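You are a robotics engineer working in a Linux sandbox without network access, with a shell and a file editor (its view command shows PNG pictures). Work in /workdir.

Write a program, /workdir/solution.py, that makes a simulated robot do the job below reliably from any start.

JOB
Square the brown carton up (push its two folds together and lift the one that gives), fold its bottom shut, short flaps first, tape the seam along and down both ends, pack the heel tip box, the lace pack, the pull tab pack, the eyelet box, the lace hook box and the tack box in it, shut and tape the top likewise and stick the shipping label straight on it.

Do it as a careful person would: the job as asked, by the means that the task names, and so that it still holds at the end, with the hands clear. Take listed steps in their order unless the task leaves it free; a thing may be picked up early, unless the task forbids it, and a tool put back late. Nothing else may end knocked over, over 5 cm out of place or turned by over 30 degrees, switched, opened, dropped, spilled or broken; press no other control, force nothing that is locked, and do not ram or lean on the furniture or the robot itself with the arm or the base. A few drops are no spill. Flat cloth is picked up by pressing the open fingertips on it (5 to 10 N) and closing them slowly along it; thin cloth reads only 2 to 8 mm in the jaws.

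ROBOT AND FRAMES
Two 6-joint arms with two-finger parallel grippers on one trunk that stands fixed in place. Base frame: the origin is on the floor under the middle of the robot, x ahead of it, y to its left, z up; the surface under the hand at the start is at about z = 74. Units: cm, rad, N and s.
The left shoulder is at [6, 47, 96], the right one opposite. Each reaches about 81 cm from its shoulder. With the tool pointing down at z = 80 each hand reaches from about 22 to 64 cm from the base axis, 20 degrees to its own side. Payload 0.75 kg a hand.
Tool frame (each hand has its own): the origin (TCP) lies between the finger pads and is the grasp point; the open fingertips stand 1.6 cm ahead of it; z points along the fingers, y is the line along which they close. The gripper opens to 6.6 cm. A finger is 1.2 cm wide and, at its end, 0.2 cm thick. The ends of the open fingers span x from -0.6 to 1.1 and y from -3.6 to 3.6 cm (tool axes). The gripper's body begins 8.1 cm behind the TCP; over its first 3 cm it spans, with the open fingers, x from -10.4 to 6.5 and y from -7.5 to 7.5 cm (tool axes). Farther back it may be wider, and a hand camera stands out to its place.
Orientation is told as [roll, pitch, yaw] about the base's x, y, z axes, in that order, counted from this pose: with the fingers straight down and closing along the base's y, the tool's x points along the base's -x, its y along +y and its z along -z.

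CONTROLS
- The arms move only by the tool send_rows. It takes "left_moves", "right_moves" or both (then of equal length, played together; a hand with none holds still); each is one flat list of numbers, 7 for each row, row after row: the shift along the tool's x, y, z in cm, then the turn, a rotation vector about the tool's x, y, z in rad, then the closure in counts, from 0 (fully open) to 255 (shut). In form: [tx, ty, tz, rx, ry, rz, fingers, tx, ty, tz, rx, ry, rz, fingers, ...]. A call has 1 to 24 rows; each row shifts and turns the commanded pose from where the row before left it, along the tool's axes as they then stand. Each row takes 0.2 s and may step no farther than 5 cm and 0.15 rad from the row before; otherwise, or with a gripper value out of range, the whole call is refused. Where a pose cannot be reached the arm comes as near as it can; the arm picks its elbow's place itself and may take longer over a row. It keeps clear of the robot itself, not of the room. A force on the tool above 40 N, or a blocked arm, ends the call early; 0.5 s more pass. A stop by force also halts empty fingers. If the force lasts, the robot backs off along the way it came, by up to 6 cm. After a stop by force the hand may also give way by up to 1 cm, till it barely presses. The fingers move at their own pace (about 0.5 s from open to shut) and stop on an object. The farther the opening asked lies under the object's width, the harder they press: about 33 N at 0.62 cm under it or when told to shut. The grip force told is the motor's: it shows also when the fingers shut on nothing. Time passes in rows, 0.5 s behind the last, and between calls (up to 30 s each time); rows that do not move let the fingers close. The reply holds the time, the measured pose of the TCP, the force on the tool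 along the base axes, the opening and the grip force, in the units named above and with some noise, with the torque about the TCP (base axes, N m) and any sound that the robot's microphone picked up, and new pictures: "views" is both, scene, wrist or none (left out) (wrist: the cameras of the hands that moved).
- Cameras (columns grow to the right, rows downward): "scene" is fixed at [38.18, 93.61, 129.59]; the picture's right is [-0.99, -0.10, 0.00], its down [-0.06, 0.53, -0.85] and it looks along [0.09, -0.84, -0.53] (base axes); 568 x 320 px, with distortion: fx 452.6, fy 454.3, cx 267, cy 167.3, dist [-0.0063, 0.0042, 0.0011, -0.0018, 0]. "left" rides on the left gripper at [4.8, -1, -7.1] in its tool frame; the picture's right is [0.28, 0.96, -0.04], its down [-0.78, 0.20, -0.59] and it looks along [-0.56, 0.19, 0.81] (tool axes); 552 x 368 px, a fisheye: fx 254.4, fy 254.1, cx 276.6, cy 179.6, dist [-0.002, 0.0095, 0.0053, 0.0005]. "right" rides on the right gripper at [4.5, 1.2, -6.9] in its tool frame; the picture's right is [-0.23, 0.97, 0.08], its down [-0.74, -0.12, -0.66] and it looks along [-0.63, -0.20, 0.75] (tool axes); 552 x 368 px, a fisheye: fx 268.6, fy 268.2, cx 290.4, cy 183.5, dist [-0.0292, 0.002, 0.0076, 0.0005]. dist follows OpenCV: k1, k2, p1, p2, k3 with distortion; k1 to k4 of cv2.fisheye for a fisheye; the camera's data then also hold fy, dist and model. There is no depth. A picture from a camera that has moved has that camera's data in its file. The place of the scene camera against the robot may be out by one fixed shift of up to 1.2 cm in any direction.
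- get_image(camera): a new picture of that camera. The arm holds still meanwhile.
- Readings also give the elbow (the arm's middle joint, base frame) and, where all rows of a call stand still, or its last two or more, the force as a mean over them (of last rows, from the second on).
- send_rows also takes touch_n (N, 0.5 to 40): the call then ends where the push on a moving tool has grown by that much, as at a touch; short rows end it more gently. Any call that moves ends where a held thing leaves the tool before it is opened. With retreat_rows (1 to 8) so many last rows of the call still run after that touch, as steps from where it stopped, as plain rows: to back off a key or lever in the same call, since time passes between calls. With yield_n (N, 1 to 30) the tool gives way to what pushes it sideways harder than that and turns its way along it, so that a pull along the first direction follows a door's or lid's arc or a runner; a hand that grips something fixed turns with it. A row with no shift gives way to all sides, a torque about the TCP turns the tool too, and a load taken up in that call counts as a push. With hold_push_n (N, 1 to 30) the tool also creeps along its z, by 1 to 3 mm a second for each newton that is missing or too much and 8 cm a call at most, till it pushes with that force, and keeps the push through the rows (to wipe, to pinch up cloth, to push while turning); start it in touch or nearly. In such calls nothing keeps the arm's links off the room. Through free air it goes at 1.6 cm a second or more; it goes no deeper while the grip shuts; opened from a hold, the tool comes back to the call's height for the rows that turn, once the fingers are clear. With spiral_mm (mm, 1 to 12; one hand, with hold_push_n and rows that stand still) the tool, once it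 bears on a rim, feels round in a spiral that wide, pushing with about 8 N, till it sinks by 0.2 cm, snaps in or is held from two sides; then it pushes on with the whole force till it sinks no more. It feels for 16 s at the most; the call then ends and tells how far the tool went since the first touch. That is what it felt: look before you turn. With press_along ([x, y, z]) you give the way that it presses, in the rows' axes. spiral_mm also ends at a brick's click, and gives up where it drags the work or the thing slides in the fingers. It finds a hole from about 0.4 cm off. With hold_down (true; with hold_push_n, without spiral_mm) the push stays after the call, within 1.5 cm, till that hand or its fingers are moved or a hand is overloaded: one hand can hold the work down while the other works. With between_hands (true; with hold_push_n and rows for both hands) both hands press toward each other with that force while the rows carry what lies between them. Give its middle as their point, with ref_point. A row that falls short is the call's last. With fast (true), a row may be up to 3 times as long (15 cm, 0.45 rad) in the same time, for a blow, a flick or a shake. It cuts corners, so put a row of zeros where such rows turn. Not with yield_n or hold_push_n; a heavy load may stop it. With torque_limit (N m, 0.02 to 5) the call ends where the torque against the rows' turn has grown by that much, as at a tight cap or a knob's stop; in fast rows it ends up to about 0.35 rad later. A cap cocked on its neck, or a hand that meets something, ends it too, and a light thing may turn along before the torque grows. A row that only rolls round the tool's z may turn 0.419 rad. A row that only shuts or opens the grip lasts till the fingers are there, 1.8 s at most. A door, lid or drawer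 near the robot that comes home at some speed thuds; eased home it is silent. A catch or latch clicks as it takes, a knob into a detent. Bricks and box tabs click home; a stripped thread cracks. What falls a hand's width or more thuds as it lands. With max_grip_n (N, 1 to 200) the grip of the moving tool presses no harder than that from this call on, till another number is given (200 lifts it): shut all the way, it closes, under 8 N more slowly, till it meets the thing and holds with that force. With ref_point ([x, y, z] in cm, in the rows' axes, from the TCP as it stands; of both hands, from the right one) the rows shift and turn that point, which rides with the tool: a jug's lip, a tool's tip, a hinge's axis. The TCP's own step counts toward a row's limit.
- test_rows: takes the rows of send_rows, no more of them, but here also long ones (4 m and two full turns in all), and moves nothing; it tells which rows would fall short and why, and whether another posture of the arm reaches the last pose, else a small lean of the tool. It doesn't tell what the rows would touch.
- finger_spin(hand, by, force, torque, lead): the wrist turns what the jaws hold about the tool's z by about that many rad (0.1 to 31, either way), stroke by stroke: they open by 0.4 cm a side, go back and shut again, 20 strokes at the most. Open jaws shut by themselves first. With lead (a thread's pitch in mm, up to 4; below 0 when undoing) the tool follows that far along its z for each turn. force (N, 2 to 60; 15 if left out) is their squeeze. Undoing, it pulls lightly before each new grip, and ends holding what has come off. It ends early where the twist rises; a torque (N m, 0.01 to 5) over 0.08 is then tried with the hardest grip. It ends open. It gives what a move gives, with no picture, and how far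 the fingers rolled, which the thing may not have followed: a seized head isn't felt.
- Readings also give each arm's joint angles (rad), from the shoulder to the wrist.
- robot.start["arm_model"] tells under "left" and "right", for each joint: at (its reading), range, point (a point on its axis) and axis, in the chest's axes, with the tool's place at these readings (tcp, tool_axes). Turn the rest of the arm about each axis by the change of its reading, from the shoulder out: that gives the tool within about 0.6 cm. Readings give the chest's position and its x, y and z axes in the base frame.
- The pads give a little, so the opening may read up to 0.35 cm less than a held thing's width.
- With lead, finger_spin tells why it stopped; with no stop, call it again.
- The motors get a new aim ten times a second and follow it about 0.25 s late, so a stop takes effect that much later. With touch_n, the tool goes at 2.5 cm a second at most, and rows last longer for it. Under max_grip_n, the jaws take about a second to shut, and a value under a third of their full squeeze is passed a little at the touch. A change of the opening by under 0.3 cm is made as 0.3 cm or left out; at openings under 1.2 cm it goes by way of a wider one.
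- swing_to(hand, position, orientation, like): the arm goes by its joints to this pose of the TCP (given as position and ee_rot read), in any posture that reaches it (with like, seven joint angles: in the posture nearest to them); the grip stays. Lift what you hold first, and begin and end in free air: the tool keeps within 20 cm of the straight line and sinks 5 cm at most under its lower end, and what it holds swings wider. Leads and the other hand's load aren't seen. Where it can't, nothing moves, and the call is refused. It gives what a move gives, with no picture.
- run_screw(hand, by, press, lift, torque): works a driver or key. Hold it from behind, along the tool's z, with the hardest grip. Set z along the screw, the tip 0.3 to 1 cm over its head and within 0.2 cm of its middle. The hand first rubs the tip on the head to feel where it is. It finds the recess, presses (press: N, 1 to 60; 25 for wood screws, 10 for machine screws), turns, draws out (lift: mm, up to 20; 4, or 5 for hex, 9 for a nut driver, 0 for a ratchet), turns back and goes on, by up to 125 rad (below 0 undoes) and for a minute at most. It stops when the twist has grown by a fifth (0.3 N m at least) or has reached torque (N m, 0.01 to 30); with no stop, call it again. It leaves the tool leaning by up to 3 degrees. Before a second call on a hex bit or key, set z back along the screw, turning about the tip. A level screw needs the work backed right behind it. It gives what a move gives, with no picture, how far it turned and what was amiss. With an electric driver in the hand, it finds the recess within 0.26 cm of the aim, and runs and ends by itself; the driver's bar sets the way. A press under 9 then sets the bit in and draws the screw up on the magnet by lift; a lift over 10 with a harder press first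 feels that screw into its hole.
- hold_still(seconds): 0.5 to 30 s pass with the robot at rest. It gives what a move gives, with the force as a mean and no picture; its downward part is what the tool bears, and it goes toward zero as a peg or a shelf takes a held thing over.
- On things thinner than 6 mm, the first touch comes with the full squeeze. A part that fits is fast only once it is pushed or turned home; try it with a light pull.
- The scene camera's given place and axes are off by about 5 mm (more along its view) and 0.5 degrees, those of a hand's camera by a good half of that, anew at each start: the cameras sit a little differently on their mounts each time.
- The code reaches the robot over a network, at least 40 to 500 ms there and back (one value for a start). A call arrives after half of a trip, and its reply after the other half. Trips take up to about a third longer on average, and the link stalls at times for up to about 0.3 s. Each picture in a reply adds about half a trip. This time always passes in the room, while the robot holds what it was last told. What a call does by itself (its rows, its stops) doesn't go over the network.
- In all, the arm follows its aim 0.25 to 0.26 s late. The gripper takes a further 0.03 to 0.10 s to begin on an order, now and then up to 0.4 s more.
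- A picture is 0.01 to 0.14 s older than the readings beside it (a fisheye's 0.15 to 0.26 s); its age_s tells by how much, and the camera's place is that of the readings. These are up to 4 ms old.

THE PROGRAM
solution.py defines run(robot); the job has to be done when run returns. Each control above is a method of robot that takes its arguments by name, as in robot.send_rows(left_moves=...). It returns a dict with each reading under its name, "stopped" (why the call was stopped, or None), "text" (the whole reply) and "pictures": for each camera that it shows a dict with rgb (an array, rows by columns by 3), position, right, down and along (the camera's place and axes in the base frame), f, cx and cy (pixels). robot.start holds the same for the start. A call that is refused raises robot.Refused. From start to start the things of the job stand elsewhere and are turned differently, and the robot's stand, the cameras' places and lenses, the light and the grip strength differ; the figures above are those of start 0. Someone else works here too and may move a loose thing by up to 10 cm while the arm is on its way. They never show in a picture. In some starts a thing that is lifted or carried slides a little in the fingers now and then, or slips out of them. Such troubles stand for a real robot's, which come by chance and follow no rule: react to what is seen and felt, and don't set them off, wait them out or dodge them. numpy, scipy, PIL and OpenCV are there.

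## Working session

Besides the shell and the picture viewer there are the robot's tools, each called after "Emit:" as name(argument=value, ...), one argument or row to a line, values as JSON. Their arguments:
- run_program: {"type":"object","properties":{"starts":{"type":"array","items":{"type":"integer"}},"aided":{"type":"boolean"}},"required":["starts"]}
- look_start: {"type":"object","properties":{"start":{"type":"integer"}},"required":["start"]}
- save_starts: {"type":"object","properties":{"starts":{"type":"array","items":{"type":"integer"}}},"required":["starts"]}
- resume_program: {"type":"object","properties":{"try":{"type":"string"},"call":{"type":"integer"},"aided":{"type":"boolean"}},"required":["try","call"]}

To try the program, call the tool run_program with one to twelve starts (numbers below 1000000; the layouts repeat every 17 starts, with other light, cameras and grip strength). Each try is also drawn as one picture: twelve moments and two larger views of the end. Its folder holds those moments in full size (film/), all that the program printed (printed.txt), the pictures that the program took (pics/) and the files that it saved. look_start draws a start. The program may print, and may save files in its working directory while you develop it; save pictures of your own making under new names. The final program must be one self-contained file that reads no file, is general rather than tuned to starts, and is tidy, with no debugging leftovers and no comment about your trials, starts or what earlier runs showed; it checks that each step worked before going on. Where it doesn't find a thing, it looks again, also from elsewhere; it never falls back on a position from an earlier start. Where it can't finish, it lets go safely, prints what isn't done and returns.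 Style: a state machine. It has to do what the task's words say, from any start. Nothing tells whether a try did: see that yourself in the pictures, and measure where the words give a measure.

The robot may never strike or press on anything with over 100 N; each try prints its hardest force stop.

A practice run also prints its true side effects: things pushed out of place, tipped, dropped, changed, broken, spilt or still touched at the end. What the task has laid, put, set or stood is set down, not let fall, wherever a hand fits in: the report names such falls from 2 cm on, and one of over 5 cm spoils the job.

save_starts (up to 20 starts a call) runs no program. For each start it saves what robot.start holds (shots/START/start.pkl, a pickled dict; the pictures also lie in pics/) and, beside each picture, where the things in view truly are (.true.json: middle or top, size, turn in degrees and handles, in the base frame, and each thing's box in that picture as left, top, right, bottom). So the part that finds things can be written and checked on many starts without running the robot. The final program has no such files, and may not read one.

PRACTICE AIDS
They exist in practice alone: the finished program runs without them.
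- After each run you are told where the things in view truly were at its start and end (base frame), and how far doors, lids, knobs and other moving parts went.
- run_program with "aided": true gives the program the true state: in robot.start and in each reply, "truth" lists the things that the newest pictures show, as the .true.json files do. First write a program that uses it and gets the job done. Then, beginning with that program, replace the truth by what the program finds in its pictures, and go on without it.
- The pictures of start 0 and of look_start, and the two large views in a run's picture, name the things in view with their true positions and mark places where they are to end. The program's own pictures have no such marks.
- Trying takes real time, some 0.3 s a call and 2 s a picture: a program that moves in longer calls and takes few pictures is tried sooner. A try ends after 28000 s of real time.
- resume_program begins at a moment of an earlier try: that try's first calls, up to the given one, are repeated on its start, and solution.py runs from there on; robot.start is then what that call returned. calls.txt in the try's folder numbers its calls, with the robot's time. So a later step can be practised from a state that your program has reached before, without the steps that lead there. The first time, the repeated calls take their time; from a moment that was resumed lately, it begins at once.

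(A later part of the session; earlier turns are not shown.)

```bash
cd /workdir && cat src/g_fold.py
```

```text
class Mover(Watcher):
    """Bringing the carton to a place where the hands have room for the next step."""
    FLAT_SITE, FOLDING_SITE, PACKING_SITE, TAPING_SITE = (41, -2, -90), (43, 0, -90), (41, 8, -78), (42, -10, -35)

    def cost_at(self, carton, planners):
        was, self.carton, cost = self.carton, carton, 0.0
        for planner in planners:
            cost += planner().cost if cost < self.LIMIT else 0
        self.carton = was
        return cost

    def leeway(self, carton):
        """How far a carton is from the nearest thing, or from hanging too far over the table's edge."""
        boxes = carton.boxes()
        spots = np.array(list(itertools.product(np.linspace(-1, 1, 9), [0], np.linspace(-1, 1, 4))))
        points = boxes.p[:, None] + np.einsum("bij,bcj->bci", boxes.R, spots * boxes.half[:, None])
        inside = min(cv2.pointPolygonTest(self.outline, (x, y), True) for x, y, _ in boxes.corners()[:4, [0, 1]].reshape(-1, 3))
        return min(Boxes(sum(self.things.values(), [])).distance(points).min(), inside + 2.5)

    def plan_shift(self, there):
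        stages = [self.carton.toward(there, s) for s in np.linspace(0, 1, 5)]
        if not there.stands():
            return self.plan_drag(stages)
        upright = [k for k in range(4) if abs(there.upper_folds()[k]) < 0.25]
        if self.carton.corner != there.corner:
            return self.plan_each({arm: self.pinches(stages, [self.carton.short_toward(arm)], [0]) for arm in self.arms.values()},
                                  without=["carton"], width=4)
        if FRONT in upright or BACK in upright:
            ways = self.pinches(stages, [k for k in upright if k in (FRONT, BACK)], (-8, -4, 0, 4, 8))
            bias = [3 * (1 + way[1].R[2, 2]) + 0.05 * norm(way[1].p - self.carton.middle()) - 0.6 for way in ways]
            return min(self.plan(arm, ways, bias, without=["carton"], width=4) for arm in self.arms.values())
        return self.plan_carry(stages)

    def plan_drag(self, stages):
        """Both hands press on the flat carton."""
        frames = [Pose((*carton.middle()[:2], self.table + 2 * CARD + above), rz(wrap(yaw_of(carton.pose) + SQUARE, math.pi)))
                  for carton, above in [(stages[0], 5)] + [(carton, -0.9) for carton in stages] + [(stages[-1], 5)]]
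        ways = {arm: [[frame * tips((x, -arm.link.sign * y, 0), aim(arm.link.sign * heading, 79), 0.25) for frame in frames]
                      for x in (0, -8) for y in (12, 17) for heading in (90, 45)] for arm in self.arms.values()}
        return self.plan_each(ways, bias=np.repeat((0, 1), 4), touch=["table"], without=["carton"], width=6.6)

    @staticmethod
    def pinches(stages, flaps, places):
        """Ways for a hand that comes from above round an upright flap."""
        stages = [(stages[0], 6)] + [(carton, 0) for carton in stages] + [(stages[-1], 6)]
        return [[carton.crease(k, carton.upper_folds()[k]) * tips((along, 0, FLAP - 3.3 + above), ry(rad(180 + tilt)) @ rz(rad(spin)))
                 for carton, above in stages] for k in flaps for along in places for tilt in range(-45, 46, 15) for spin in (0, 180)]

    def plan_carry(self, stages):
        """Both open hands astride two opposite upright edges."""
        def hands(carton, loose, dip, spin, diagonal):
            frame = Pose((*carton.middle()[:2], max(carton.middle()[2] - 1, self.table + 6)), rz(yaw_of(carton.pose) + half_turn))
            headings = [90 + 90 * s - 45 * diagonal for s in (-1, 1)]
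            return tuple(frame * tips((s * (LONG / 2 + CARD), -s * diagonal * (SHORT / 2 + CARD), 0), aim(heading, dip, spin), 0.25)
                         .moved(rz(rad(heading))[:, 0] * (3.3 - loose)) for s, heading in zip((-1, 1), headings))

        half_turn = math.pi * (stages[2].pose.R[1, 0] > 0)
        ways = [[hands(stages[0], 6, *hold)] + [hands(carton, -0.6, *hold) for carton in stages] + [hands(stages[-1], 6, *hold)]
                for hold in itertools.product((15, 30, 45), (0, 180), (1, -1))]
        return self.plan_both(ways, without=["carton"], width=6.6)

    def bring_to_site(self, usual, *planners, corner=None):
        """Move the carton, if that serves the steps to come or it has to be given another corner. Tells whether it was moved."""
        here, shape = self.carton, Carton(self.carton.pose, corner or self.carton.corner, self.carton.folds)
        middle, spread = vec(*usual[:2], yaw_of(here.pose) + wrap(rad(usual[2]) - yaw_of(here.pose), math.pi)), vec(10, 12, 0.5)
        strays = np.random.default_rng(0).uniform(-1.7, 1.7, (5000, 3))
        least, best, tried = math.inf if corner else self.cost_at(here, planners) - 1, None, np.full((1, 3), 9.0)
        needed = min(0.3, self.leeway(here) - 0.5)
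        for spacing, stray in itertools.product((0.6, 0.3, 0.1), [np.zeros(3)] + sorted(strays, key=norm)):
            if stray @ stray + 0.7 + len(tried) / 25 > least or len(tried) > 200 or np.linalg.norm(tried - stray, axis=1).min() < spacing:
                continue
            there = shape.at(*middle + stray * spread)
            if self.leeway(there) > 0.5 and all(self.leeway(here.toward(there, s)) > needed for s in (0.5, 0.25, 0.75)):
                tried = np.vstack([tried, stray])
                cost = stray @ stray + max(2 - self.leeway(there), 0) ** 2 + self.cost_at(there, planners)
                plan = self.plan_shift(there) if cost < least else None
                if plan and plan.cost < self.LIMIT and cost + plan.cost / 2 < least:
                    least, best = cost + plan.cost / 2, (plan, there)
        print("   site", len(tried), least)
        if best:
            self.shift(*best)
        return bool(best)

    def shift(self, plan, there):
        pinched = plan.width < 6
        self.begin(plan, gap(plan.width))
        self.confirm_carton()
        self.follow(plan, 1, 2, pace=1.2)
        self.set_grip(plan.ways, SHUT if pinched else OPEN)
        self.carton = there
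        self.follow(plan, 2, -1, pace=0.9)
        self.set_grip(plan.ways, gap(plan.width))
        self.follow(plan, -1, pace=1.2)
        self.see_carton()


def wall_hold(frame, span, dips=(0, 0)):
    """Both hands with the open fingertips on two walls; the frame has x from the first one to the second, z along the tips."""
    hands = []
    for side, dip in zip((-1, 1), dips):
        R = axes(vec(-side * math.cos(rad(dip)), -math.sin(rad(dip)), 0), y=vec(0, 0, side))
        hands.append(frame * tips((side * span / 2, 0, 0), R, -0.25))
    return tuple(hands)


class Folder(Mover):
    """Opening, turning and folding the carton."""
    RISING = ((20, 0, 67, 0, 2.2), (35, 0, 65, 0, 1.7), (50, 0.25, 58, 0, 1.4), (65, 0.7, 50, 0, 1.2), (80, 1, 42, 0.5, 1.0), (94, 1, 37, 1.3, 0.8))
    BENDING = ((104, 1.1, 0.7), (116, 0.6, 0.5), (126, 0.2, 0.3), (134, 0, 0.2), (130, 0, 0.2), (110, 0, 0.2), (100, -0.5, 0), (85, -4, 0))
    CREASING = ((0, 4), (0, 1), (20, 0), (40, 0), (60, 0), (80, 0), (95, 0), (103, 0), (80, 0), (55, 1), (40, 4))

    def along_carton(self):
        """The arm at the carton's left wall and the one at its right wall."""
        return (self.left, self.right)[::1 if self.carton.pose.R[1, 0] < 0 else -1]

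    def opened(self, skid):
        return Carton(self.carton.pose * Pose((skid, 0, 0)), rad(80))

    def at_folds(self, finger, corner, foot=0.0, deep=0.0, push=0.0, lifts=(-0.25, 0.0), dip=67):
        """One hand as a stop at the fold that stays down, and one astride the fold that gives, a finger (1 or -1) so deep under it."""
        site = Pose((*self.carton.pose(-LONG / 2, SHORT / 2, 0)[:2], self.table), rz(yaw_of(self.carton.pose)))
        c, s = math.cos(rad(corner)), math.sin(rad(corner))
        fold = vec(foot + LONG + (SHORT - deep) * c + CARD * s - push, 0, CARD + (SHORT - deep) * s - CARD * c + lifts[1])
        return (site * tips((foot, 0, CARD + lifts[0]), aim(0, dip), -0.25),
                site * tips(fold, aim(180, np.interp(corner, (90, 140), (70, 52)), -90 * finger), 0.25, 3.3 * finger))

    def plan_opening(self):
        """The carton skids toward the lifting hand as it opens; the cost takes in standing it up from there."""
        plans = []
        for finger, skid in itertools.product((-1, 1), (8, 13)):
            hands = lambda *stage, **more: self.at_folds(finger, *stage, **more)
            way = [hands(2, -1, 0, -1.6, (7, 7)), hands(0, -1, 0, -1.6, (-0.25, -0.5))]
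            way += [hands(corner, share * skid, deep, push, (0.5 if share else 0, 0), dip) for corner, share, dip, deep, push in self.RISING]
            way += [(hands(0, skid - back, lifts=(lift, 0), dip=44)[0], way[-1][1]) for back, lift in ((4, 6), (22, 20))]
            way += [(way[-1][0], hands(corner, skid, deep, push)[1]) for corner, deep, push in self.BENDING]
            plan = self.plan_both([way], 0.2 * (finger + 1) + 0.1 * (skid - 8), self.along_carton(),
                                  touch=["board"], without=["carton", "table"], width=6.6, margin=1.5)
            plan.choice = finger, skid
            plan.cost += self.cost_at(self.opened(skid), [self.plan_standing] * int(plan.cost < self.LIMIT))
            plans.append(plan)
        return min(plans)

    def open_up(self):
        """Push the folds together, lift the one that gives, and bend the creases past square so that they stay."""
        plan, flat = self.plan_opening(), self.carton
        finger, skid = plan.choice
        stop, lifter = arms = self.along_carton()
        squeeze = lambda: (lifter.pose.p - lifter.goal.p - stop.pose.p + stop.goal.p) @ flat.pose.R[:, 0]
        play = lambda pairs, pace: self.go(dict(zip(arms, map(list, zip(*pairs)))), pace=pace)
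        self.begin(plan, OPEN)
        self.confirm_carton()
        self.follow(plan, 1, 2, pace=1.2)
        floor = lifter.pose(0.25, 3.3 * finger, TIP)[2] - self.table
        for high, push in ((0.75, 3.2), (0.5, 3.8), (0.9, 4.2)):
            pinch = lambda push, lift: [self.at_folds(finger, 0, 0, 0, push, (-0.25, floor + high + lift))]
            play(pinch(-1, 0), 1.2)
            self.settle(lifter)
            play(pinch(1.9, 0) + pinch(1.9, 2.2), 0.6)
            print("   pinch", floor, squeeze())
            if squeeze() < 0.7:
                play(pinch(-1, 2.2), 1.2)
                continue
            play(pinch(push, 2.5), 0.08)
            rising = pinch(2.8, 3.5) + list(zip(*plan.ways.values()))[2:4]
            play(rising, 0.7)
            print("   given", squeeze())
            if squeeze() < 2.5:
                break
            play(rising[::-1] + pinch(1.9, 0), 2.0)
        else:
            raise Setback("the fold does not give")
        self.carton = self.opened(skid)
        self.follow(plan, 4, 8, pace=1.2)
        self.follow(plan, 8, 10)
        self.follow(plan, 10, 14, pace=1.2)
        self.wait(5)
        self.follow(plan, 14, pace=1.2)
        self.see_carton(flat)

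    def plan_standing(self):
        """The open tube is squeezed between its short walls till its corners stop, and tipped onto its top flaps."""
        tube = self.carton
        site = Pose((*tube.middle()[:2], self.table), rz(yaw_of(tube.pose)))

        def hold(corner, slant, dips=(5, 5), loose=0.0, lift=0.0, tipped=0.0):
            offset = np.interp(corner, (120, 135), (10.5, 14))
            line = rz(rad(slant))[:2, :2] @ (LONG * math.sin(rad(corner)) + 2 * CARD + loose, offset + LONG * math.cos(rad(corner)))
            tilt = math.degrees(math.atan2(line[1], line[0]))
            z = RIM[FRONT] + FLAP if tipped else LONG / 2 * math.sin(rad(corner - 90 - slant)) + SHORT / 2 * math.cos(rad(slant))
            frame = Pose(site(0, 0, z + lift), site.R @ rx((1 - tipped) * SQUARE) @ rz(rad(tilt)))
            return wall_hold(frame, norm(line), (dips[0] + tilt, dips[1] - tilt))

        now = math.degrees(tube.corner)
        way = [hold(now, now - 90, (32, 20), loose, lift) for loose, lift in ((8, 8), (3, 0), (0, 0))]
        way += [hold(90, 0, (30, 20)), hold(100, 8, (28, 20)), hold(115, 8, (20, 15)), hold(128, 8, (10, 10)), hold(135, 8)]
        way += [hold(135, 8, lift=lift, tipped=s) for s, lift in ((0.05, 7), (0.3, 10), (0.5, 10), (0.75, 7.5), (1, 2.5), (1, 0))]
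        way += [hold(c, slant, (5, 5), loose, lift, 1) for c, slant, loose, lift in ((115, 0, 0, 0), (100, -8, 0, 0), (90, -12, 2, 0), (90, -12, 8, 5))]
        return self.plan_both([way], arms=self.along_carton(), touch=["table"], without=["carton"], width=6.6, margin=1.5)

    def stand_up(self):
        plan, tube = self.plan_standing(), self.carton
        self.begin(plan, OPEN)
        self.confirm_carton()
        self.follow(plan, 1, 8, pace=0.7)
        self.follow(plan, 8, 13, pace=1.5)
        self.carton = Carton(standing(self.table, BOTTOM), rad(100)).at(*(tube.middle() - 3 * tube.pose.R[:, 2])[:2], yaw_of(tube.pose) - rad(18))
        self.follow(plan, 13, pace=0.8)
        self.see_carton(tube)

    def on_flap(self, k, fold, dip, spin, off=0.0, skew=0.0, reach=6.0, along=0.0):
        """The fingertips on the outer face of an upper flap."""
        out = self.carton.crease(k).R[:, 1]
        return tips(self.carton.crease(k, rad(fold))(along, CARD / 2 + off, reach),
                    aim(math.degrees(math.atan2(-out[1], -out[0])) + skew, dip, spin), 0.25)

    def overfold(self):
        """How far the short flaps are bent in so that they stay down; the goods leave less room for it."""
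        return 142 if self.carton.upper_end() == BOTTOM else 122

    def plan_short(self):
        stages = [(0, 4), (0, 1)] + [(fold, 0) for fold in np.linspace(15, self.overfold(), 8)]
        ways = {arm: [[self.on_flap(self.carton.short_toward(arm), fold, np.interp(fold, (0, 130), (40, dip)), spin, off, skew, 5.6) for fold, off in stages]
                      for dip in (65, 75, 85) for spin in (0, 180) for skew in (0, -12, 12)] for arm in self.arms.values()}
        for way in sum(ways.values(), []):
            way.append(way[-1].ahead(-15))
        return self.plan_each(ways, touch=["carton"], without=self.carton.upper_parts()[1::2], width=6.6, margin=1.0)

    def fold_short(self):
        plan = self.plan_short()
        self.begin(plan, OPEN)
        self.confirm_carton()
        self.follow(plan, 1, -1, pace=1.0)
        self.carton.upper_folds()[1::2] = rad(0.6 * self.overfold())
        self.wait(10)
        self.follow(plan, -1)
        self.see_carton()

    def pushes(self, k, stages, places):
        return [[self.on_flap(k, fold, np.interp(fold, (0, 90), dips), spin, off, skew, along=along) for fold, off in stages]
                for dips in ((15, 40), (25, 60)) for spin in (0, 90, 180, 270) for skew in (-50, -25, 0, 25, 50) for along in places]

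    def plan_tuck(self):
        """One hand holds both short flaps down while the other folds a long flap over them."""
        carton, plans = self.carton, []
        for holder, k in itertools.product(self.arms.values(), (FRONT, BACK)):
            lid = Pose(carton.lid().p, axes(UP, y=-carton.crease(k).R[:, 1]))
            sweep = [(carton.crease(k, rad(fold)).ahead(FLAP / 2), (LONG / 2, CARD / 2, FLAP / 2)) for fold in range(0, 91, 15)]
            wedges = [[lid * tips((0, y, z), aim(-90, dip, spin + twist), 0.25) for z in (11, 4, -2)]
                      for y in (2.8, 3.5, 4.2) for dip in (84, 90, 96) for spin in (0, 180) for twist in (0, -10, 10)]
            hold = self.plan(holder, wedges, margin=1.2, without=carton.upper_parts()[1::2], width=6.6, extra=sweep)
            if hold.cost < self.LIMIT:
                push = self.plan(self.other(holder), self.pushes(k, self.CREASING, (-7, 7)), touch=["carton"], without=carton.upper_parts(),
                                 width=0, other=hold.angles[holder][-1])
                hold = Plan(hold.cost + push.cost, {**hold.ways, **push.ways}, {**hold.angles, **push.angles}, k)
            plans.append(hold)
        return min(plans)

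    def tuck(self):
        plan = self.plan_tuck()
        self.begin(plan, OPEN, SHUT)
        self.confirm_carton()
        (holder, wedge), (folder, push) = plan.ways.items()
        self.go({holder: wedge[1:]}, pace=1.2)
        self.go({folder: push[1:-3]}, pace=0.8)
        self.carton.upper_folds()[[LEFT, RIGHT, plan.choice]] = np.radians((87, 87, 52))
        self.wait(8)
        self.go({holder: wedge[1::-1]})
        self.go({folder: push[-3:]})
        self.see_carton()

    def plan_long(self):
        """Both long flaps are pressed down; one that has been folded before goes ahead and steadies the carton."""
        ways = {}
        for arm in self.arms.values():
            k = self.carton.facing(0, arm.link.sign)
            ahead = self.carton.upper_folds()[k] > 0.5
            stages = ((35, 4), (50, 0), (75, 0)) + ((103, 0),) * 8 + self.CREASING[-3:] if ahead else self.CREASING[:1] * 3 + self.CREASING
            ways[arm] = self.pushes(k, stages, [0])
        slant = [abs(skew) / 50 + 0.6 * (spin % 180 > 0) for _ in range(2) for spin in (0, 90, 180, 270) for skew in (-50, -25, 0, 25, 50)]
        return self.plan_each(ways, bias=slant, touch=["carton"], without=self.carton.upper_parts(), width=1.5)

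    def fold_long(self):
        plan = self.plan_long()
        self.begin(plan, gap(1.5))
        self.confirm_carton()
        self.follow(plan, 1, -3, pace=1.0)
        self.carton.upper_folds()[:] = np.radians((53, 88, 53, 88))
        self.wait(8)
        self.follow(plan, -3)
        self.see_carton()

    def plan_turning(self):
        """Both hands press on the short walls and turn the carton about its long axis."""
        first = Pose(self.carton.middle() - UP * 2, rz(wrap(yaw_of(self.carton.pose) + SQUARE, math.pi) - SQUARE))
        profile = first.inv()(self.carton.boxes().corners().reshape(-1, 3))

        def hands(spin, way, angle, loose, lift):
            R = rx(rad(angle * way))
            frame = Pose((*first.p[:2], self.table + lift - (profile @ R[2]).min()), first.R @ R)
            lean = ry(rad(np.interp(angle, (45, 170), (-6, 10))))
            return tuple(frame * tips((s * (LONG / 2 + CARD + loose), 0, 0), aim(90 + 90 * s, 0, s * way * spin) @ lean) for s in (-1, 1))

        stages = [(0, 4, 0), (0, 0.5, 0), (0, -0.9, 0)] + [(angle, -0.9, 2.3) for angle in (0, 20, 45, 70, 90, 120, 150, 180)]
        stages += [(180, -0.9, 0), (180, 1, 0), (180, 4, 2)]
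        ways = [[hands(spin, way, *stage) for stage in stages] for spin in (135, 150, 165) for way in (1, -1)]
        return self.plan_both(ways, without=["carton"], width=6.6, margin=1.5)

    def turn_over(self):
        plan, was = self.plan_turning(), self.carton
        self.begin(plan, OPEN)
        self.confirm_carton()
        self.follow(plan, 1, 3, pace=1.0)
        self.follow(plan, 3, -2, pace=1.0)
        self.carton = Carton(standing(self.table, TOP), SQUARE, was.folds).at(*was.site())
        self.follow(plan, -2, pace=1.0)
        self.see_carton(was)
```

```bash
cd /workdir && cat src/h_job.py
```

```text
def on_tape_line(lid, s, lean, press):
    """Pose of the gun with its roller so far along the tape's line from the lid's middle, leaning back and pressed in."""
    beyond = abs(s) - (LONG / 2 + CARD)
    bend, off = np.clip(beyond / 2, 0, 1) * SQUARE, ROLLER - press
    roller = vec(np.sign(s) * (min(abs(s), LONG / 2 + CARD) + off * math.sin(bend)), 0, off * math.cos(bend) - max(beyond - 2, 0))
    return lid * Pose(roller, axes(vec(0, 1, 0), x=vec(-math.sin(rad(lean)), 0, -math.cos(rad(lean)))))


def gun_grasp(dip=41, along=-17.3, deep=-1.9):
    """The hand on the gun's handle; the gun hangs in the fingers till the handle's end bears on the hand."""
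    return tips((along, HANDLE[1], deep), aim(0, dip, 180))


class Taper(Folder):
    """Working with the tape gun."""
    FAR_HALF = ((-19, 4, -2.5), (-19, 4, 2.0), (-15, 8, 2.0), (-14.4, 10, 0.5), (-13.2, 13, -0.3), (-11.3, 13, -0.3), (-11.3, 13, 1.3), (0, 5, 1.3))
    NEAR_HALF = ((0, 5, 1.3), (6, 5, 1.3), (11, 10, 1.3), (11.5, 15, -0.3), (13.4, 35, -0.5), (15.2, 52, -0.5), (15.2, 52, 2.0), (19.5, 52, 2.2),
                 (19.5, 40, 2.0), (19.5, 30, 1.8), (19.5, 30, -3), (19, 38, -8))

    def __init__(self, robot):
        super().__init__(robot)
        self.gun = self.gun_home = self.grasp = None

    def note_gun(self, pose):
        self.gun, self.things["gun"] = pose, gun_parts(pose)

    def hold_gun(self, grasp):
        self.grasp, gun = grasp, grasp.inv()
        self.right.carry(np.c_[gun(GUN_BALLS[:, :3]), GUN_BALLS[:, 3]], (0.5, gun(-11, 4.5, -0.3)), gun.R[:, 2])

    def plan_at_gun(self, gun, heights):
        """The hand may be a little skew on the handle, where its wrist would be at a stop."""
        holds = list(itertools.product(range(50, 81, 6), (0, -6, 6, -12, 12), (0, -6, 6)))
        grasps = [gun * tips(gun_grasp()(0, 0, TIP), rx(rad(roll)) @ aim(skew, dip, 180)) for dip, skew, roll in holds]
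        return self.plan(self.right, [[grasp.moved(UP * above) for above in heights] for grasp in grasps],
                         [dip / 20 - 2.5 + abs(skew) / 8 + abs(roll) / 5 for dip, skew, roll in holds], touch=["gun", "table"], width=5, margin=1.5)

    def take_gun(self):
        arm = self.right
        finder = lambda views, span: find_gun(views, vec(*self.gun(ROLL_AXLE)[:2], self.table), span)
        self.note_gun(self.search("tape gun", arm, self.gun(-17, 5, 0), 27, finder)[0])
        plan = self.plan_at_gun(self.gun, (7, 0, 14))
        self.begin(plan, gap(5))
        self.confirm("tape gun", arm, self.gun, GUN_RED, RED)
        self.gun_home = self.gun_home or self.gun
        self.follow(plan, 1, 2, pace=1.2)
        self.settle(arm)
        self.set_grip([arm], SHUT)
        if not 1.2 < arm.width < 3:
            raise Setback("the hand has missed the tape gun")
        del self.things["gun"]
        self.hold_gun(gun_grasp())
        self.follow(plan, 2, pace=0.8)

    def see_grasp(self):
        """Show the gun to the left hand's camera, to learn how it hangs in the fingers."""
        arm = self.right
        shown = [[Pose((x, y, self.table + z), rz(rad(yaw))) * Pose(-ROLL_AXLE) * self.grasp]
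                 for x in (40, 46) for y in (8, 0) for z in (24, 32) for yaw in (40, 60, 80)]
        self.begin(self.plan(arm, shown, margin=4), pace=2.5)
        hub = (arm.pose * self.grasp.inv())(-15, 5, 0)
        views = [self.look((self.left, hub, 24, sight))[0] for sight in ((0.6, -0.5, -0.7), (-0.1, -0.6, -0.8))]
        held = lambda x: gun_grasp(*x[:3]) * Pose((0, x[3], 0), rz(x[4]) @ rx(x[5]))
        shape = lambda x: Boxes((arm.pose * held(x).inv() * part, half) for part, half in GUN_RED)
        fit = max((Fit(views, shape, (dip, -17.3, -1.9, 0, 0, 0), (8, 0.3, 0.3, 0.1, 0.02, 0.02), RED, 0.4, 0.8).run(20, 12, 6, 3, 3)
                   for dip in (41, 55)), key=lambda fit: fit.share)
        print("   grasp", fit.x, fit.share)
        if fit.share < 0.4:
            raise Setback("the tape gun is not in the hand as it should be")
        self.hold_gun(held(fit.x))

    def put_gun_back(self):
        arm, grasp = self.right, self.grasp
        arm.carry()
        plan = self.plan_at_gun(self.gun_home, (14, 7, 0, 8))
        self.hold_gun(grasp)
        self.begin(plan, pace=2.5)
        self.follow(plan, 1, 3, pace=0.6)
        self.note_gun(self.gun_home)
        self.gun_home = self.grasp = None
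        arm.carry()
        self.set_grip([arm], gap(5))
        self.follow(plan, 3)

    def plan_tape(self, half, holds, width):
        """The gun's way over one half of the seam, with the best of these holds for the left hand."""
        lid, grasp = self.carton.lid(), self.grasp
        self.hold_gun(grasp or gun_grasp())
        way = [on_tape_line(lid, *stage) * self.grasp for stage in half[:1] * 2 + half]
        ways = {self.left: [[(lid * hold).moved(UP * above) for above in (9 if width else 4, 4) + (-1.7,) * len(half)] for hold in holds], self.right: [way]}
        plans = [self.rated(arm, ways[arm], touch=["carton"], without=self.carton.upper_parts() + ["gun"], width=opening, margin=1.5)
                 for arm, opening in ((self.left, width), (self.right, 2))]
        plan = self.best_together(itertools.product(*plans), 3)
        if not grasp:
            self.grasp = None
            self.right.carry()
        return plan

    def plan_far_half(self):
        holds = [tips((7, 0, 0), aim(180 + skew, dip, spin), 0.25) for dip in (60, 50, 40) for spin in (0, 180) for skew in (0, -15)]
        return self.plan_tape(self.FAR_HALF, holds, 6.6)

    def plan_near_half(self):
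        holds = [tips((x, -6.3, 0), aim(heading, dip, spin), 0.25)
                 for x in (5, 1) for heading in (90, 115, 140) for dip in (35, 50) for spin in (0, 90, 180, 270)]
        return self.plan_tape(self.NEAR_HALF, holds, 0)

    def run_tape(self):
        """Tape up the far end, along the seam and down the near end, while the left hand holds the flaps and the carton."""
        left, right = self.left, self.right
        far = self.plan_far_half()
        self.begin(far, OPEN, SHUT, pace=2.5)
        self.confirm_carton()
        self.follow(far, 1, 3, pace=1.0)
        self.carton.upper_folds()[:] = SQUARE
        near = self.plan_near_half()
        if near.cost > self.LIMIT:
            raise Setback("the hands have no room for the near end of the tape")
        self.follow(far, 3, 4, pace=0.5)
        self.follow(far, 4, pace=0.5)
        self.go({left: far.ways[left][1:2]})
        self.travel({left: near.angles[left][0]}, SHUT)
        self.go({left: near.ways[left][2:3]}, pace=1.0)
        self.go({right: near.ways[right][3:-4]}, pace=0.5)
        self.go({right: near.ways[right][-4:-2]}, pace=0.5)
        self.go({right: near.ways[right][-2:]}, pace=0.7)
        self.go({left: near.ways[left][1:2]})

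    def tape_seen(self, views):
        """The share of the seam, and of the strip down each end, that the pictures show under tape."""
        lid, shares = self.carton.lid(), []
        for view in views:
            view.hide(self.carton.boxes())
        for first, last in ((-11, 11), (-16.5, -14.5), (14.5, 16.5)):
            strip = np.array([[on_tape_line(lid, s, 0, ROLLER - 0.1)(0, 0, y) for s in np.linspace(first, last, 12)] for y in (-0.8, 0.8)])
            shares.append(float((plan_view(views, strip, TAPE) > plan_view(views, strip, CARDBOARD)).mean()))
        return shares


class Packer(Taper):
    """Putting the goods in and the label on."""
    SLOTS = {"heel tip box": (1, 1), "lace pack": (1, -1), "pull tab pack": (-1, 1), "eyelet box": (-1, -1), "lace hook box": (0, 1), "tack box": (0, -1)}

    def __init__(self, robot):
        super().__init__(robot)
        self.scale = 1.0
        self.packed = {}
        self.label = None
        self.carried = None

    def half_of(self, name):
        return vec(*ITEMS[name][0]) * self.scale / 2

    def note_item(self, name, foot):
        self.things[name] = [(foot.ahead(self.half_of(name)[2]), self.half_of(name))]

    def floor(self):
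        """Frame on the carton's floor, with x along it and away from the left shoulder."""
        along = self.carton.pose.R[:, 0] * np.sign(self.carton.pose.R[:, 0] @ (self.carton.middle() - self.left.link.shoulder))
        return Pose((*self.carton.middle()[:2], self.table + 2 * CARD), axes(UP, x=along))

    def slot(self, name):
        """How far along its row an item goes: to an end wall, or midway between its neighbours."""
        end, row = self.SLOTS[name]
        if end:
            return self.packed.get(name) or end * (LONG / 2 - 0.5 - self.half_of(name)[0])
        return sum(self.slot(other) - side * self.half_of(other)[0] for other, (side, r) in self.SLOTS.items() if side and r == row) / 2

    def plans_in(self, name):
        """Ways to set an item down in its slot, each with the tilt in the fingers that it asks for."""
        floor, half, x, row = self.floor(), self.half_of(name), self.slot(name), self.SLOTS[name][1]

        def inside(share, above, lean, spin, roll=20):
            R = rx(rad(roll * row)) @ aim(0, 90 - lean, spin)
            return floor * tips((share * x, 11 * R[1, 2], max(2 * half[2] - 1.9, 0.7) + 0.34 * half[1] + above), R, 0.25)

        puts = list(itertools.product(range(-44, 45, 4), (0, 180)))
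        ways = [[inside(0.4, 20, max(lean, 12), spin, 8), inside(0.8, 8, max(lean, 0.7 * lean), spin), inside(0.92, 2.5, lean, spin), inside(1, 0, lean, spin)]
                for lean, spin in puts]
        plans = self.rated(self.left, ways, margin=1.2, touch=["carton", "table"], width=2 * half[1] + 0.9)
        return [(plan, -lean if spin else lean) for plan, (lean, spin) in zip(plans, puts)]

    def plan_packing(self):
        return max(min(self.plans_in(name))[0] for name in self.SLOTS if name not in self.packed)

    def plans_on(self, name):
        """Ways to take an item by its long sides, each with its tilt in the fingers; a far one may have to be taken askew."""
        (item, half), = self.things[name]
        plans = []
        for skew in (0, -12, 12, -24, 24):
            width = 2 * half[1] / math.cos(rad(skew)) + abs(skew) / 35 + 1.4
            picks = list(itertools.product(range(-54, 55, 9), (skew, 180 + skew), (0, -8, 8, -16, 16, -24, 24, -32, 32)))
            grasps = [item * tips((0, 0, max(half[2] - 1.9, 0.7 - half[2]) + abs(roll) / 25), aim(heading, 90 - tilt) @ rx(rad(roll)), 0.25)
                      for tilt, heading, roll in picks]
            bias = [abs(roll) / 7 + (tilt / 60) ** 2 + abs(skew) / 6 + 10 * max(width - 6.6, 0) for tilt, _, roll in picks]
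            takes = self.rated(self.left, [[grasp.ahead(-2).moved(UP * 4), grasp] for grasp in grasps], bias, 1.0,
                               touch=["table", "board"], without=[name], width=min(width, 6.6))
            plans += [(take, tilt) for take, (tilt, _, _) in zip(takes, picks)]
            for take, pick in zip(takes, picks):
                take.choice = pick
        return sorted(plans)[:60]

    def pack_item(self, name):
        """Take an item and set it down in its slot."""
        arm, half = self.left, self.half_of(name)
        foot = self.things[name][0][0].ahead(-half[2]).p
        self.note_item(name, self.search(name, arm, foot, 22, lambda views, span: find_item(views, name, foot, span, self.scale))[0])
        item = self.things[name][0][0]
        (take, _), (put, _) = min(itertools.product(self.plans_on(name), self.plans_in(name)),
                                  key=lambda pair: pair[0][0].cost + pair[1][0].cost + ((pair[0][1] - pair[1][1]) / 18) ** 2)
        print("   pack", name, take.choice, _, take.cost, put.cost)
        if put.cost > self.LIMIT:
            raise Setback("the hand does not reach into the carton")
        self.begin(take, gap(take.width))
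        self.confirm(name, arm, item, [(Pose(), half)], edge_tint(name))
        self.follow(take, 1, pace=1.0)
        self.settle(arm, within=0.25)
        self.go({arm: [(None, SHUT)]}, max_grip_n=15)
        if abs(arm.width - 2 * half[1]) > 1.2:
            raise Setback("the hand has missed the " + name)
        held = take.ways[arm][1].inv() * item
        arm.carry(np.array([(*held(s * (half[0] - half[1]), 0, 0), half[1] * 1.15) for s in (-1, 1)]), (0.1, held.p))
        self.carried = name, take, self.things.pop(name)
        self.follow(take, 0, 1)
        self.begin(put, pace=3.0)
        self.confirm_carton()
        self.follow(put, 1, 3, pace=1.2)
        self.settle(arm, within=0.25)
        self.follow(put, 3, pace=0.8)
        self.carried = None
        arm.carry()
        self.set_grip([arm], gap(arm.width + 0.9), max_grip_n=200)
        self.go({arm: [put.ways[arm][3].ahead(-2.5)] + put.ways[arm][1::-1]})

    def see_inside(self, name):
        """Look into the carton for an item, and note where it lies."""
        for sight in (-UP, self.floor().R @ (-0.25 * np.sign(self.slot(name)), 0, -1)):
            views = self.look((self.left, self.floor().p, 33, sight))
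            self.see_carton(views=views + self.pictures("scene"))
            views[0].hide(self.carton.boxes())
            sure, foot, _ = find_item(views, name, self.floor().p, 9, self.scale, edge_tint(name))
            print("   inside", name, sure, self.floor().inv() * foot, self.slot(name))
            if sure > 0.3:
                self.packed[name] = self.floor().inv()(foot.p)[0]
                self.things.pop(name, None)
                return True
        return False

    def note_label(self, pose):
        self.label, self.things["feeder"] = pose, [(pose * Pose((2.6, 0, -0.05 - FEEDER[2])), FEEDER)]

    def take_label(self):
        """Pinch the label's free end and peel it off the feeder. Gives the skew and spin of the hand on it."""
        arm = self.right
        self.note_label(self.search("shipping label", arm, self.label.p, 24, lambda views, span: find_label(views, self.label.p, span))[0])
        stages = ((-10, 1.2), (-4.4, 0), (-4.4, 1), (-4.6, 3), (-5.5, 6), (-8, 9), (-12, 12))
        holds = list(itertools.product((0, -10, 10), range(15, 46, 5), (90, 270)))
        ways = [[self.label * tips((x, 0, z), aim(*hold), 0.25) for x, z in stages] for hold in holds]
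        laying = {spin: min(self.plan_label(0, spin).cost, 2 * self.LIMIT) for spin in (90, 270)}
        plan = self.plan(arm, ways, [abs(skew) / 5 + abs(dip - 20) / 10 + laying[spin] / 2 for skew, dip, spin in holds], touch=["feeder"], width=3, margin=1.2)
        self.begin(plan, gap(3))
        self.confirm("shipping label", arm, self.label, [(Pose(), LABEL)], GREY)
        self.settle(arm)
        self.follow(plan, 1, 2, pace=1.0)
        self.settle(arm)
        self.set_grip([arm], SHUT)
        self.follow(plan, 2, pace=0.6)
        up = vec(0, np.sign(arm.pose.R[2, 1]), 0)
        arm.carry(np.array([(x, -up[1] * z / 4, z + TIP, 2.2) for x in (-2, 2) for z in (3, 8)]), up=up)
        return holds[plan.choice][::2]

    def label_places(self):
        """Where the leaflet shows the label: along the seam, in the middle of a long flap."""
        return [self.carton.lid() * Pose((0, y, 0), rz(yaw)) for y in (3.9, -3.9) for yaw in (math.pi, 0)]

    def plan_label(self, skew=0, spin=270):
        """The right hand lays the label down from its far end on, while the left one holds the carton."""
        lid, plans = self.carton.lid(), []
        stages = ((-2.5, 10), (-2.2, 6.5), (-3.2, 4.5), (-4, 2.5), (-4.3, 1.3), (-5.4, 1.3), (-6.5, 1.3), (-9, 2), (-10, 8))
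        for number, place in enumerate(self.label_places()):
            lays = [[place * tips((x, 0, z), aim(skew, dip, spin), 0.25) for x, z in stages] for dip in (28, 35)]
            holds = [[tips(2.15 * lid.p - 1.15 * place.p + UP * above, lid.R @ aim(heading, dip, roll), 0.25) for above in (4,) + (-1.2,) * 8]
                     for heading in (90, 115, 140) for dip in (35, 50, 65) for roll in (90, 270)]
            plans.append(self.plan_each({self.left: holds, self.right: lays}, touch=["carton"], width=1.4))
            plans[-1].choice = number
        return min(plans)

    def lay_label(self, hold):
        plan = self.plan_label(*hold)
        self.begin(plan, SHUT, pace=2.5)
        self.confirm_carton()
        self.follow(plan, 1, 2, pace=1.0)
        self.settle(self.right)
        self.follow(plan, 2, 5, pace=0.5)
        self.right.carry()
        self.label = self.label_places()[plan.choice]
        self.set_grip([self.right], gap(1.4))
        self.follow(plan, 5, 8, pace=0.4)
        self.follow(plan, 8)
        self.go({self.left: plan.ways[self.left][:1]})

    def press_label(self):
        ways = [[self.label * tips((x, 0, z), aim(heading, dip, spin), 0.25) for x in (3.8, 0, -3.8) for z in (3, -1.2, 3)]
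                for heading in range(0, 360, 45) for dip in (70, 85) for spin in (0, 180)]
        plan = min(self.plan(arm, ways, touch=["carton"], width=3) for arm in self.arms.values())
        self.begin(plan, gap(3))
        for first in (0, 2, 5, 8):
            self.follow(plan, first, first + (3 if first else 2), pace=0.7)


class Job(Packer):
    """The job as a state machine: each state does a step, checks it, and names the state that comes next."""
    TRIES = 4

    def survey(self):
        self.things = {"unknown": [(Pose((60, 0, self.table)), (40, 90, 10)), (Pose((88, 0, self.table + 14)), (30, 50, 20))]}
        self.carton, views = None, []
        for arm in self.arms.values():
            self.anchor(arm)
        for x, y, dip, spin in ((36, 42, 84, 0), (42, 38, 80, 150), (34, 15, 86, 0)):
            self.travel({arm: arm.link.postures(Pose((x, -arm.link.sign * y, 108), aim(0, dip, -arm.link.sign * spin)))[0] for arm in self.arms.values()}, OPEN)
            views += self.pictures(*SIDES, *["scene"] * (not views))
        score, guess = find_flat_carton(views, self.table)
        if score < 0.3:
            raise Setback("the flat carton is not to be seen")
        for arm in self.arms.values():
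            views += self.look_round(arm, Carton(lying(*guess), FLAT).middle())
        fit = calibrate(views, self.eyes.values(), guess)
        print("   calibrated", score, fit.share, fit.x[:4], np.degrees(self.left.offsets), np.degrees(self.right.offsets))
        for arm in self.arms.values():
            self.anchor(arm)
        if fit.share < 0.7:
            raise Setback("the pictures of the flat carton do not agree")
        self.table, self.carton, self.views = fit.x[3], Carton(lying(*fit.x[:4]), FLAT), views
        return self.take_stock

    def take_stock(self):
        tint, self.outline = find_table_top(self.views, self.carton, self.table)
        sure, leaflet, _ = find_leaflet(self.views, self.table, tint)
        if sure > 0.4:
            self.things["leaflet"] = [(leaflet * part * Pose((3, 0, 0)), np.add(half, (3, 0, 0))) for part, half in LEAFLET]
        board, scale = self.search("spares board", self.left, (50, 36, self.table), 38, lambda views, _: find_board(views, self.table), self.views)
        self.things["board"] = [(board.moved(-BOARD * UP), BOARD * scale)]
        near = vec(52, -28, self.table)
        self.note_gun(self.search("tape gun", self.right, near, 35, lambda views, _: find_gun(views, near, 30), self.views)[0])
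        near = vec(66, -28, self.table + 2 * FEEDER[2])
        self.note_label(self.search("shipping label", self.right, near, 30, lambda views, _: find_label(views, near, 30), self.views)[0])
        views = [self.look((self.left, board.p, 32, sight))[0] for sight in ((0, 0, -1), (0.3, 0.6, -1), (0.3, -0.6, -1))]
        found = {name: self.search(name, self.left, board.p, 32, lambda views, span: find_item(views, name, board.p, span + 4), views) for name in ITEMS}
        self.scale = float(np.median([scale for _, scale in found.values()])) + 0.01
        for name, (foot, _) in found.items():
            self.note_item(name, foot)
        del self.things["unknown"]
        return self.square_up

    def square_up(self):
        if self.carton.corner < 0.2:
            self.bring_to_site(self.FLAT_SITE, self.plan_opening)
            self.open_up()
        self.check(self.carton.corner > rad(55), "the carton has not stayed open")
        return self.stand

    def stand(self):
        if not self.carton.stands():
            self.stand_up()
        self.check(self.carton.stands(), "the carton does not stand")
        return self.shut_short_flaps

    def shut_short_flaps(self):
        if self.carton.upper_folds()[1::2].max() < 0.25:
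            self.bring_to_site(self.FOLDING_SITE, self.plan_short, *[self.plan_tuck] * bool(self.taped), corner=None if self.taped else SQUARE)
            self.check(abs(self.carton.corner - SQUARE) < rad(4), "the carton is not square")
        self.fold_short()
        self.check(self.carton.upper_folds()[1::2].min() > rad(55), "a short flap has not stayed down")
        return self.shut_long_flaps

    def shut_long_flaps(self):
        if self.carton.upper_folds()[1::2].min() < rad(79) and self.carton.upper_folds()[::2].max() < 0.5:
            self.bring_to_site(self.PACKING_SITE, self.plan_tuck)
            self.tuck()
        self.bring_to_site(self.TAPING_SITE, self.plan_far_half, self.plan_near_half, self.plan_long)
        self.fold_long()
        self.check(self.carton.upper_folds().min() > rad(35), "a flap has not stayed down")
        return self.tape

    def tape(self):
        self.take_gun()
        self.see_grasp()
        self.run_tape()
        self.put_gun_back()
        shares = self.tape_seen(self.see_carton())
        print("   tape", shares)
        self.check(self.carton.upper_folds()[::2].min() > rad(80), "the tape does not hold the flaps")
        self.carton.upper_folds()[:] = SQUARE
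        self.taped.add(self.carton.upper_end())
        return self.stick_label if TOP in self.taped else self.turn

    def turn(self):
        if self.carton.upper_end() == BOTTOM:
            self.bring_to_site(self.PACKING_SITE, self.plan_turning)
            self.turn_over()
        self.check(self.carton.upper_end() == TOP, "the carton does not stand on its bottom")
        return self.pack

    def pack(self):
        name = next(name for name in ITEMS if name not in self.packed)
        self.bring_to_site(self.PACKING_SITE, self.plan_packing)
        self.pack_item(name)
        self.check(self.see_inside(name), "the %s is not in the carton" % name)
        return self.pack if len(self.packed) < len(ITEMS) else self.shut_short_flaps

    def stick_label(self):
        self.bring_to_site(self.TAPING_SITE, self.plan_label)
        self.lay_label(self.take_label())
        self.press_label()
        return self.finish

    def finish(self):
        self.park(self.left, self.right)

    @staticmethod
    def check(holds, complaint):
        if not holds:
            raise Setback(complaint)

    def let_go(self):
        """Put down what the hands hold, and take them off what they touch."""
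        if self.carried:
            name, take, self.things[name] = self.carried
            if self.left.width > 2:
                self.travel({self.left: take.angles[self.left][0]}, pace=3.0)
                self.follow(take, 1, pace=1.0)
            self.carried = None
        if self.grasp and self.right.width > 1.2:
            self.put_gun_back()
        self.grasp = None
        for arm in self.arms.values():
            arm.carry()
            self.move({arm: [(None, gap(arm.width + 1.5)), None, None]}, max_grip_n=200)
            away = arm.goal.ahead(-3).moved(UP * 2)
            if arm.link.slack(arm.link.nearest(away, arm.goal_q)) > 0.03:
                self.move({arm: [away]}, pace=1.0)

    def run(self):
        state, setbacks, shaken = self.survey, 0, False
        while state:
            try:
                if shaken:
                    self.let_go()
                    if self.carton:
                        self.see_carton()
                state, setbacks, shaken = self.enter(state), 0, False
            except (Setback, self.robot.Refused) as trouble:
                setbacks, shaken = setbacks + 1, True
                self.report(state, trouble)
                if setbacks == self.TRIES:
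                    return

    def enter(self, state):
        return state()

    def report(self, state, trouble):
        print("%s: %s" % (state.__name__, trouble))
```

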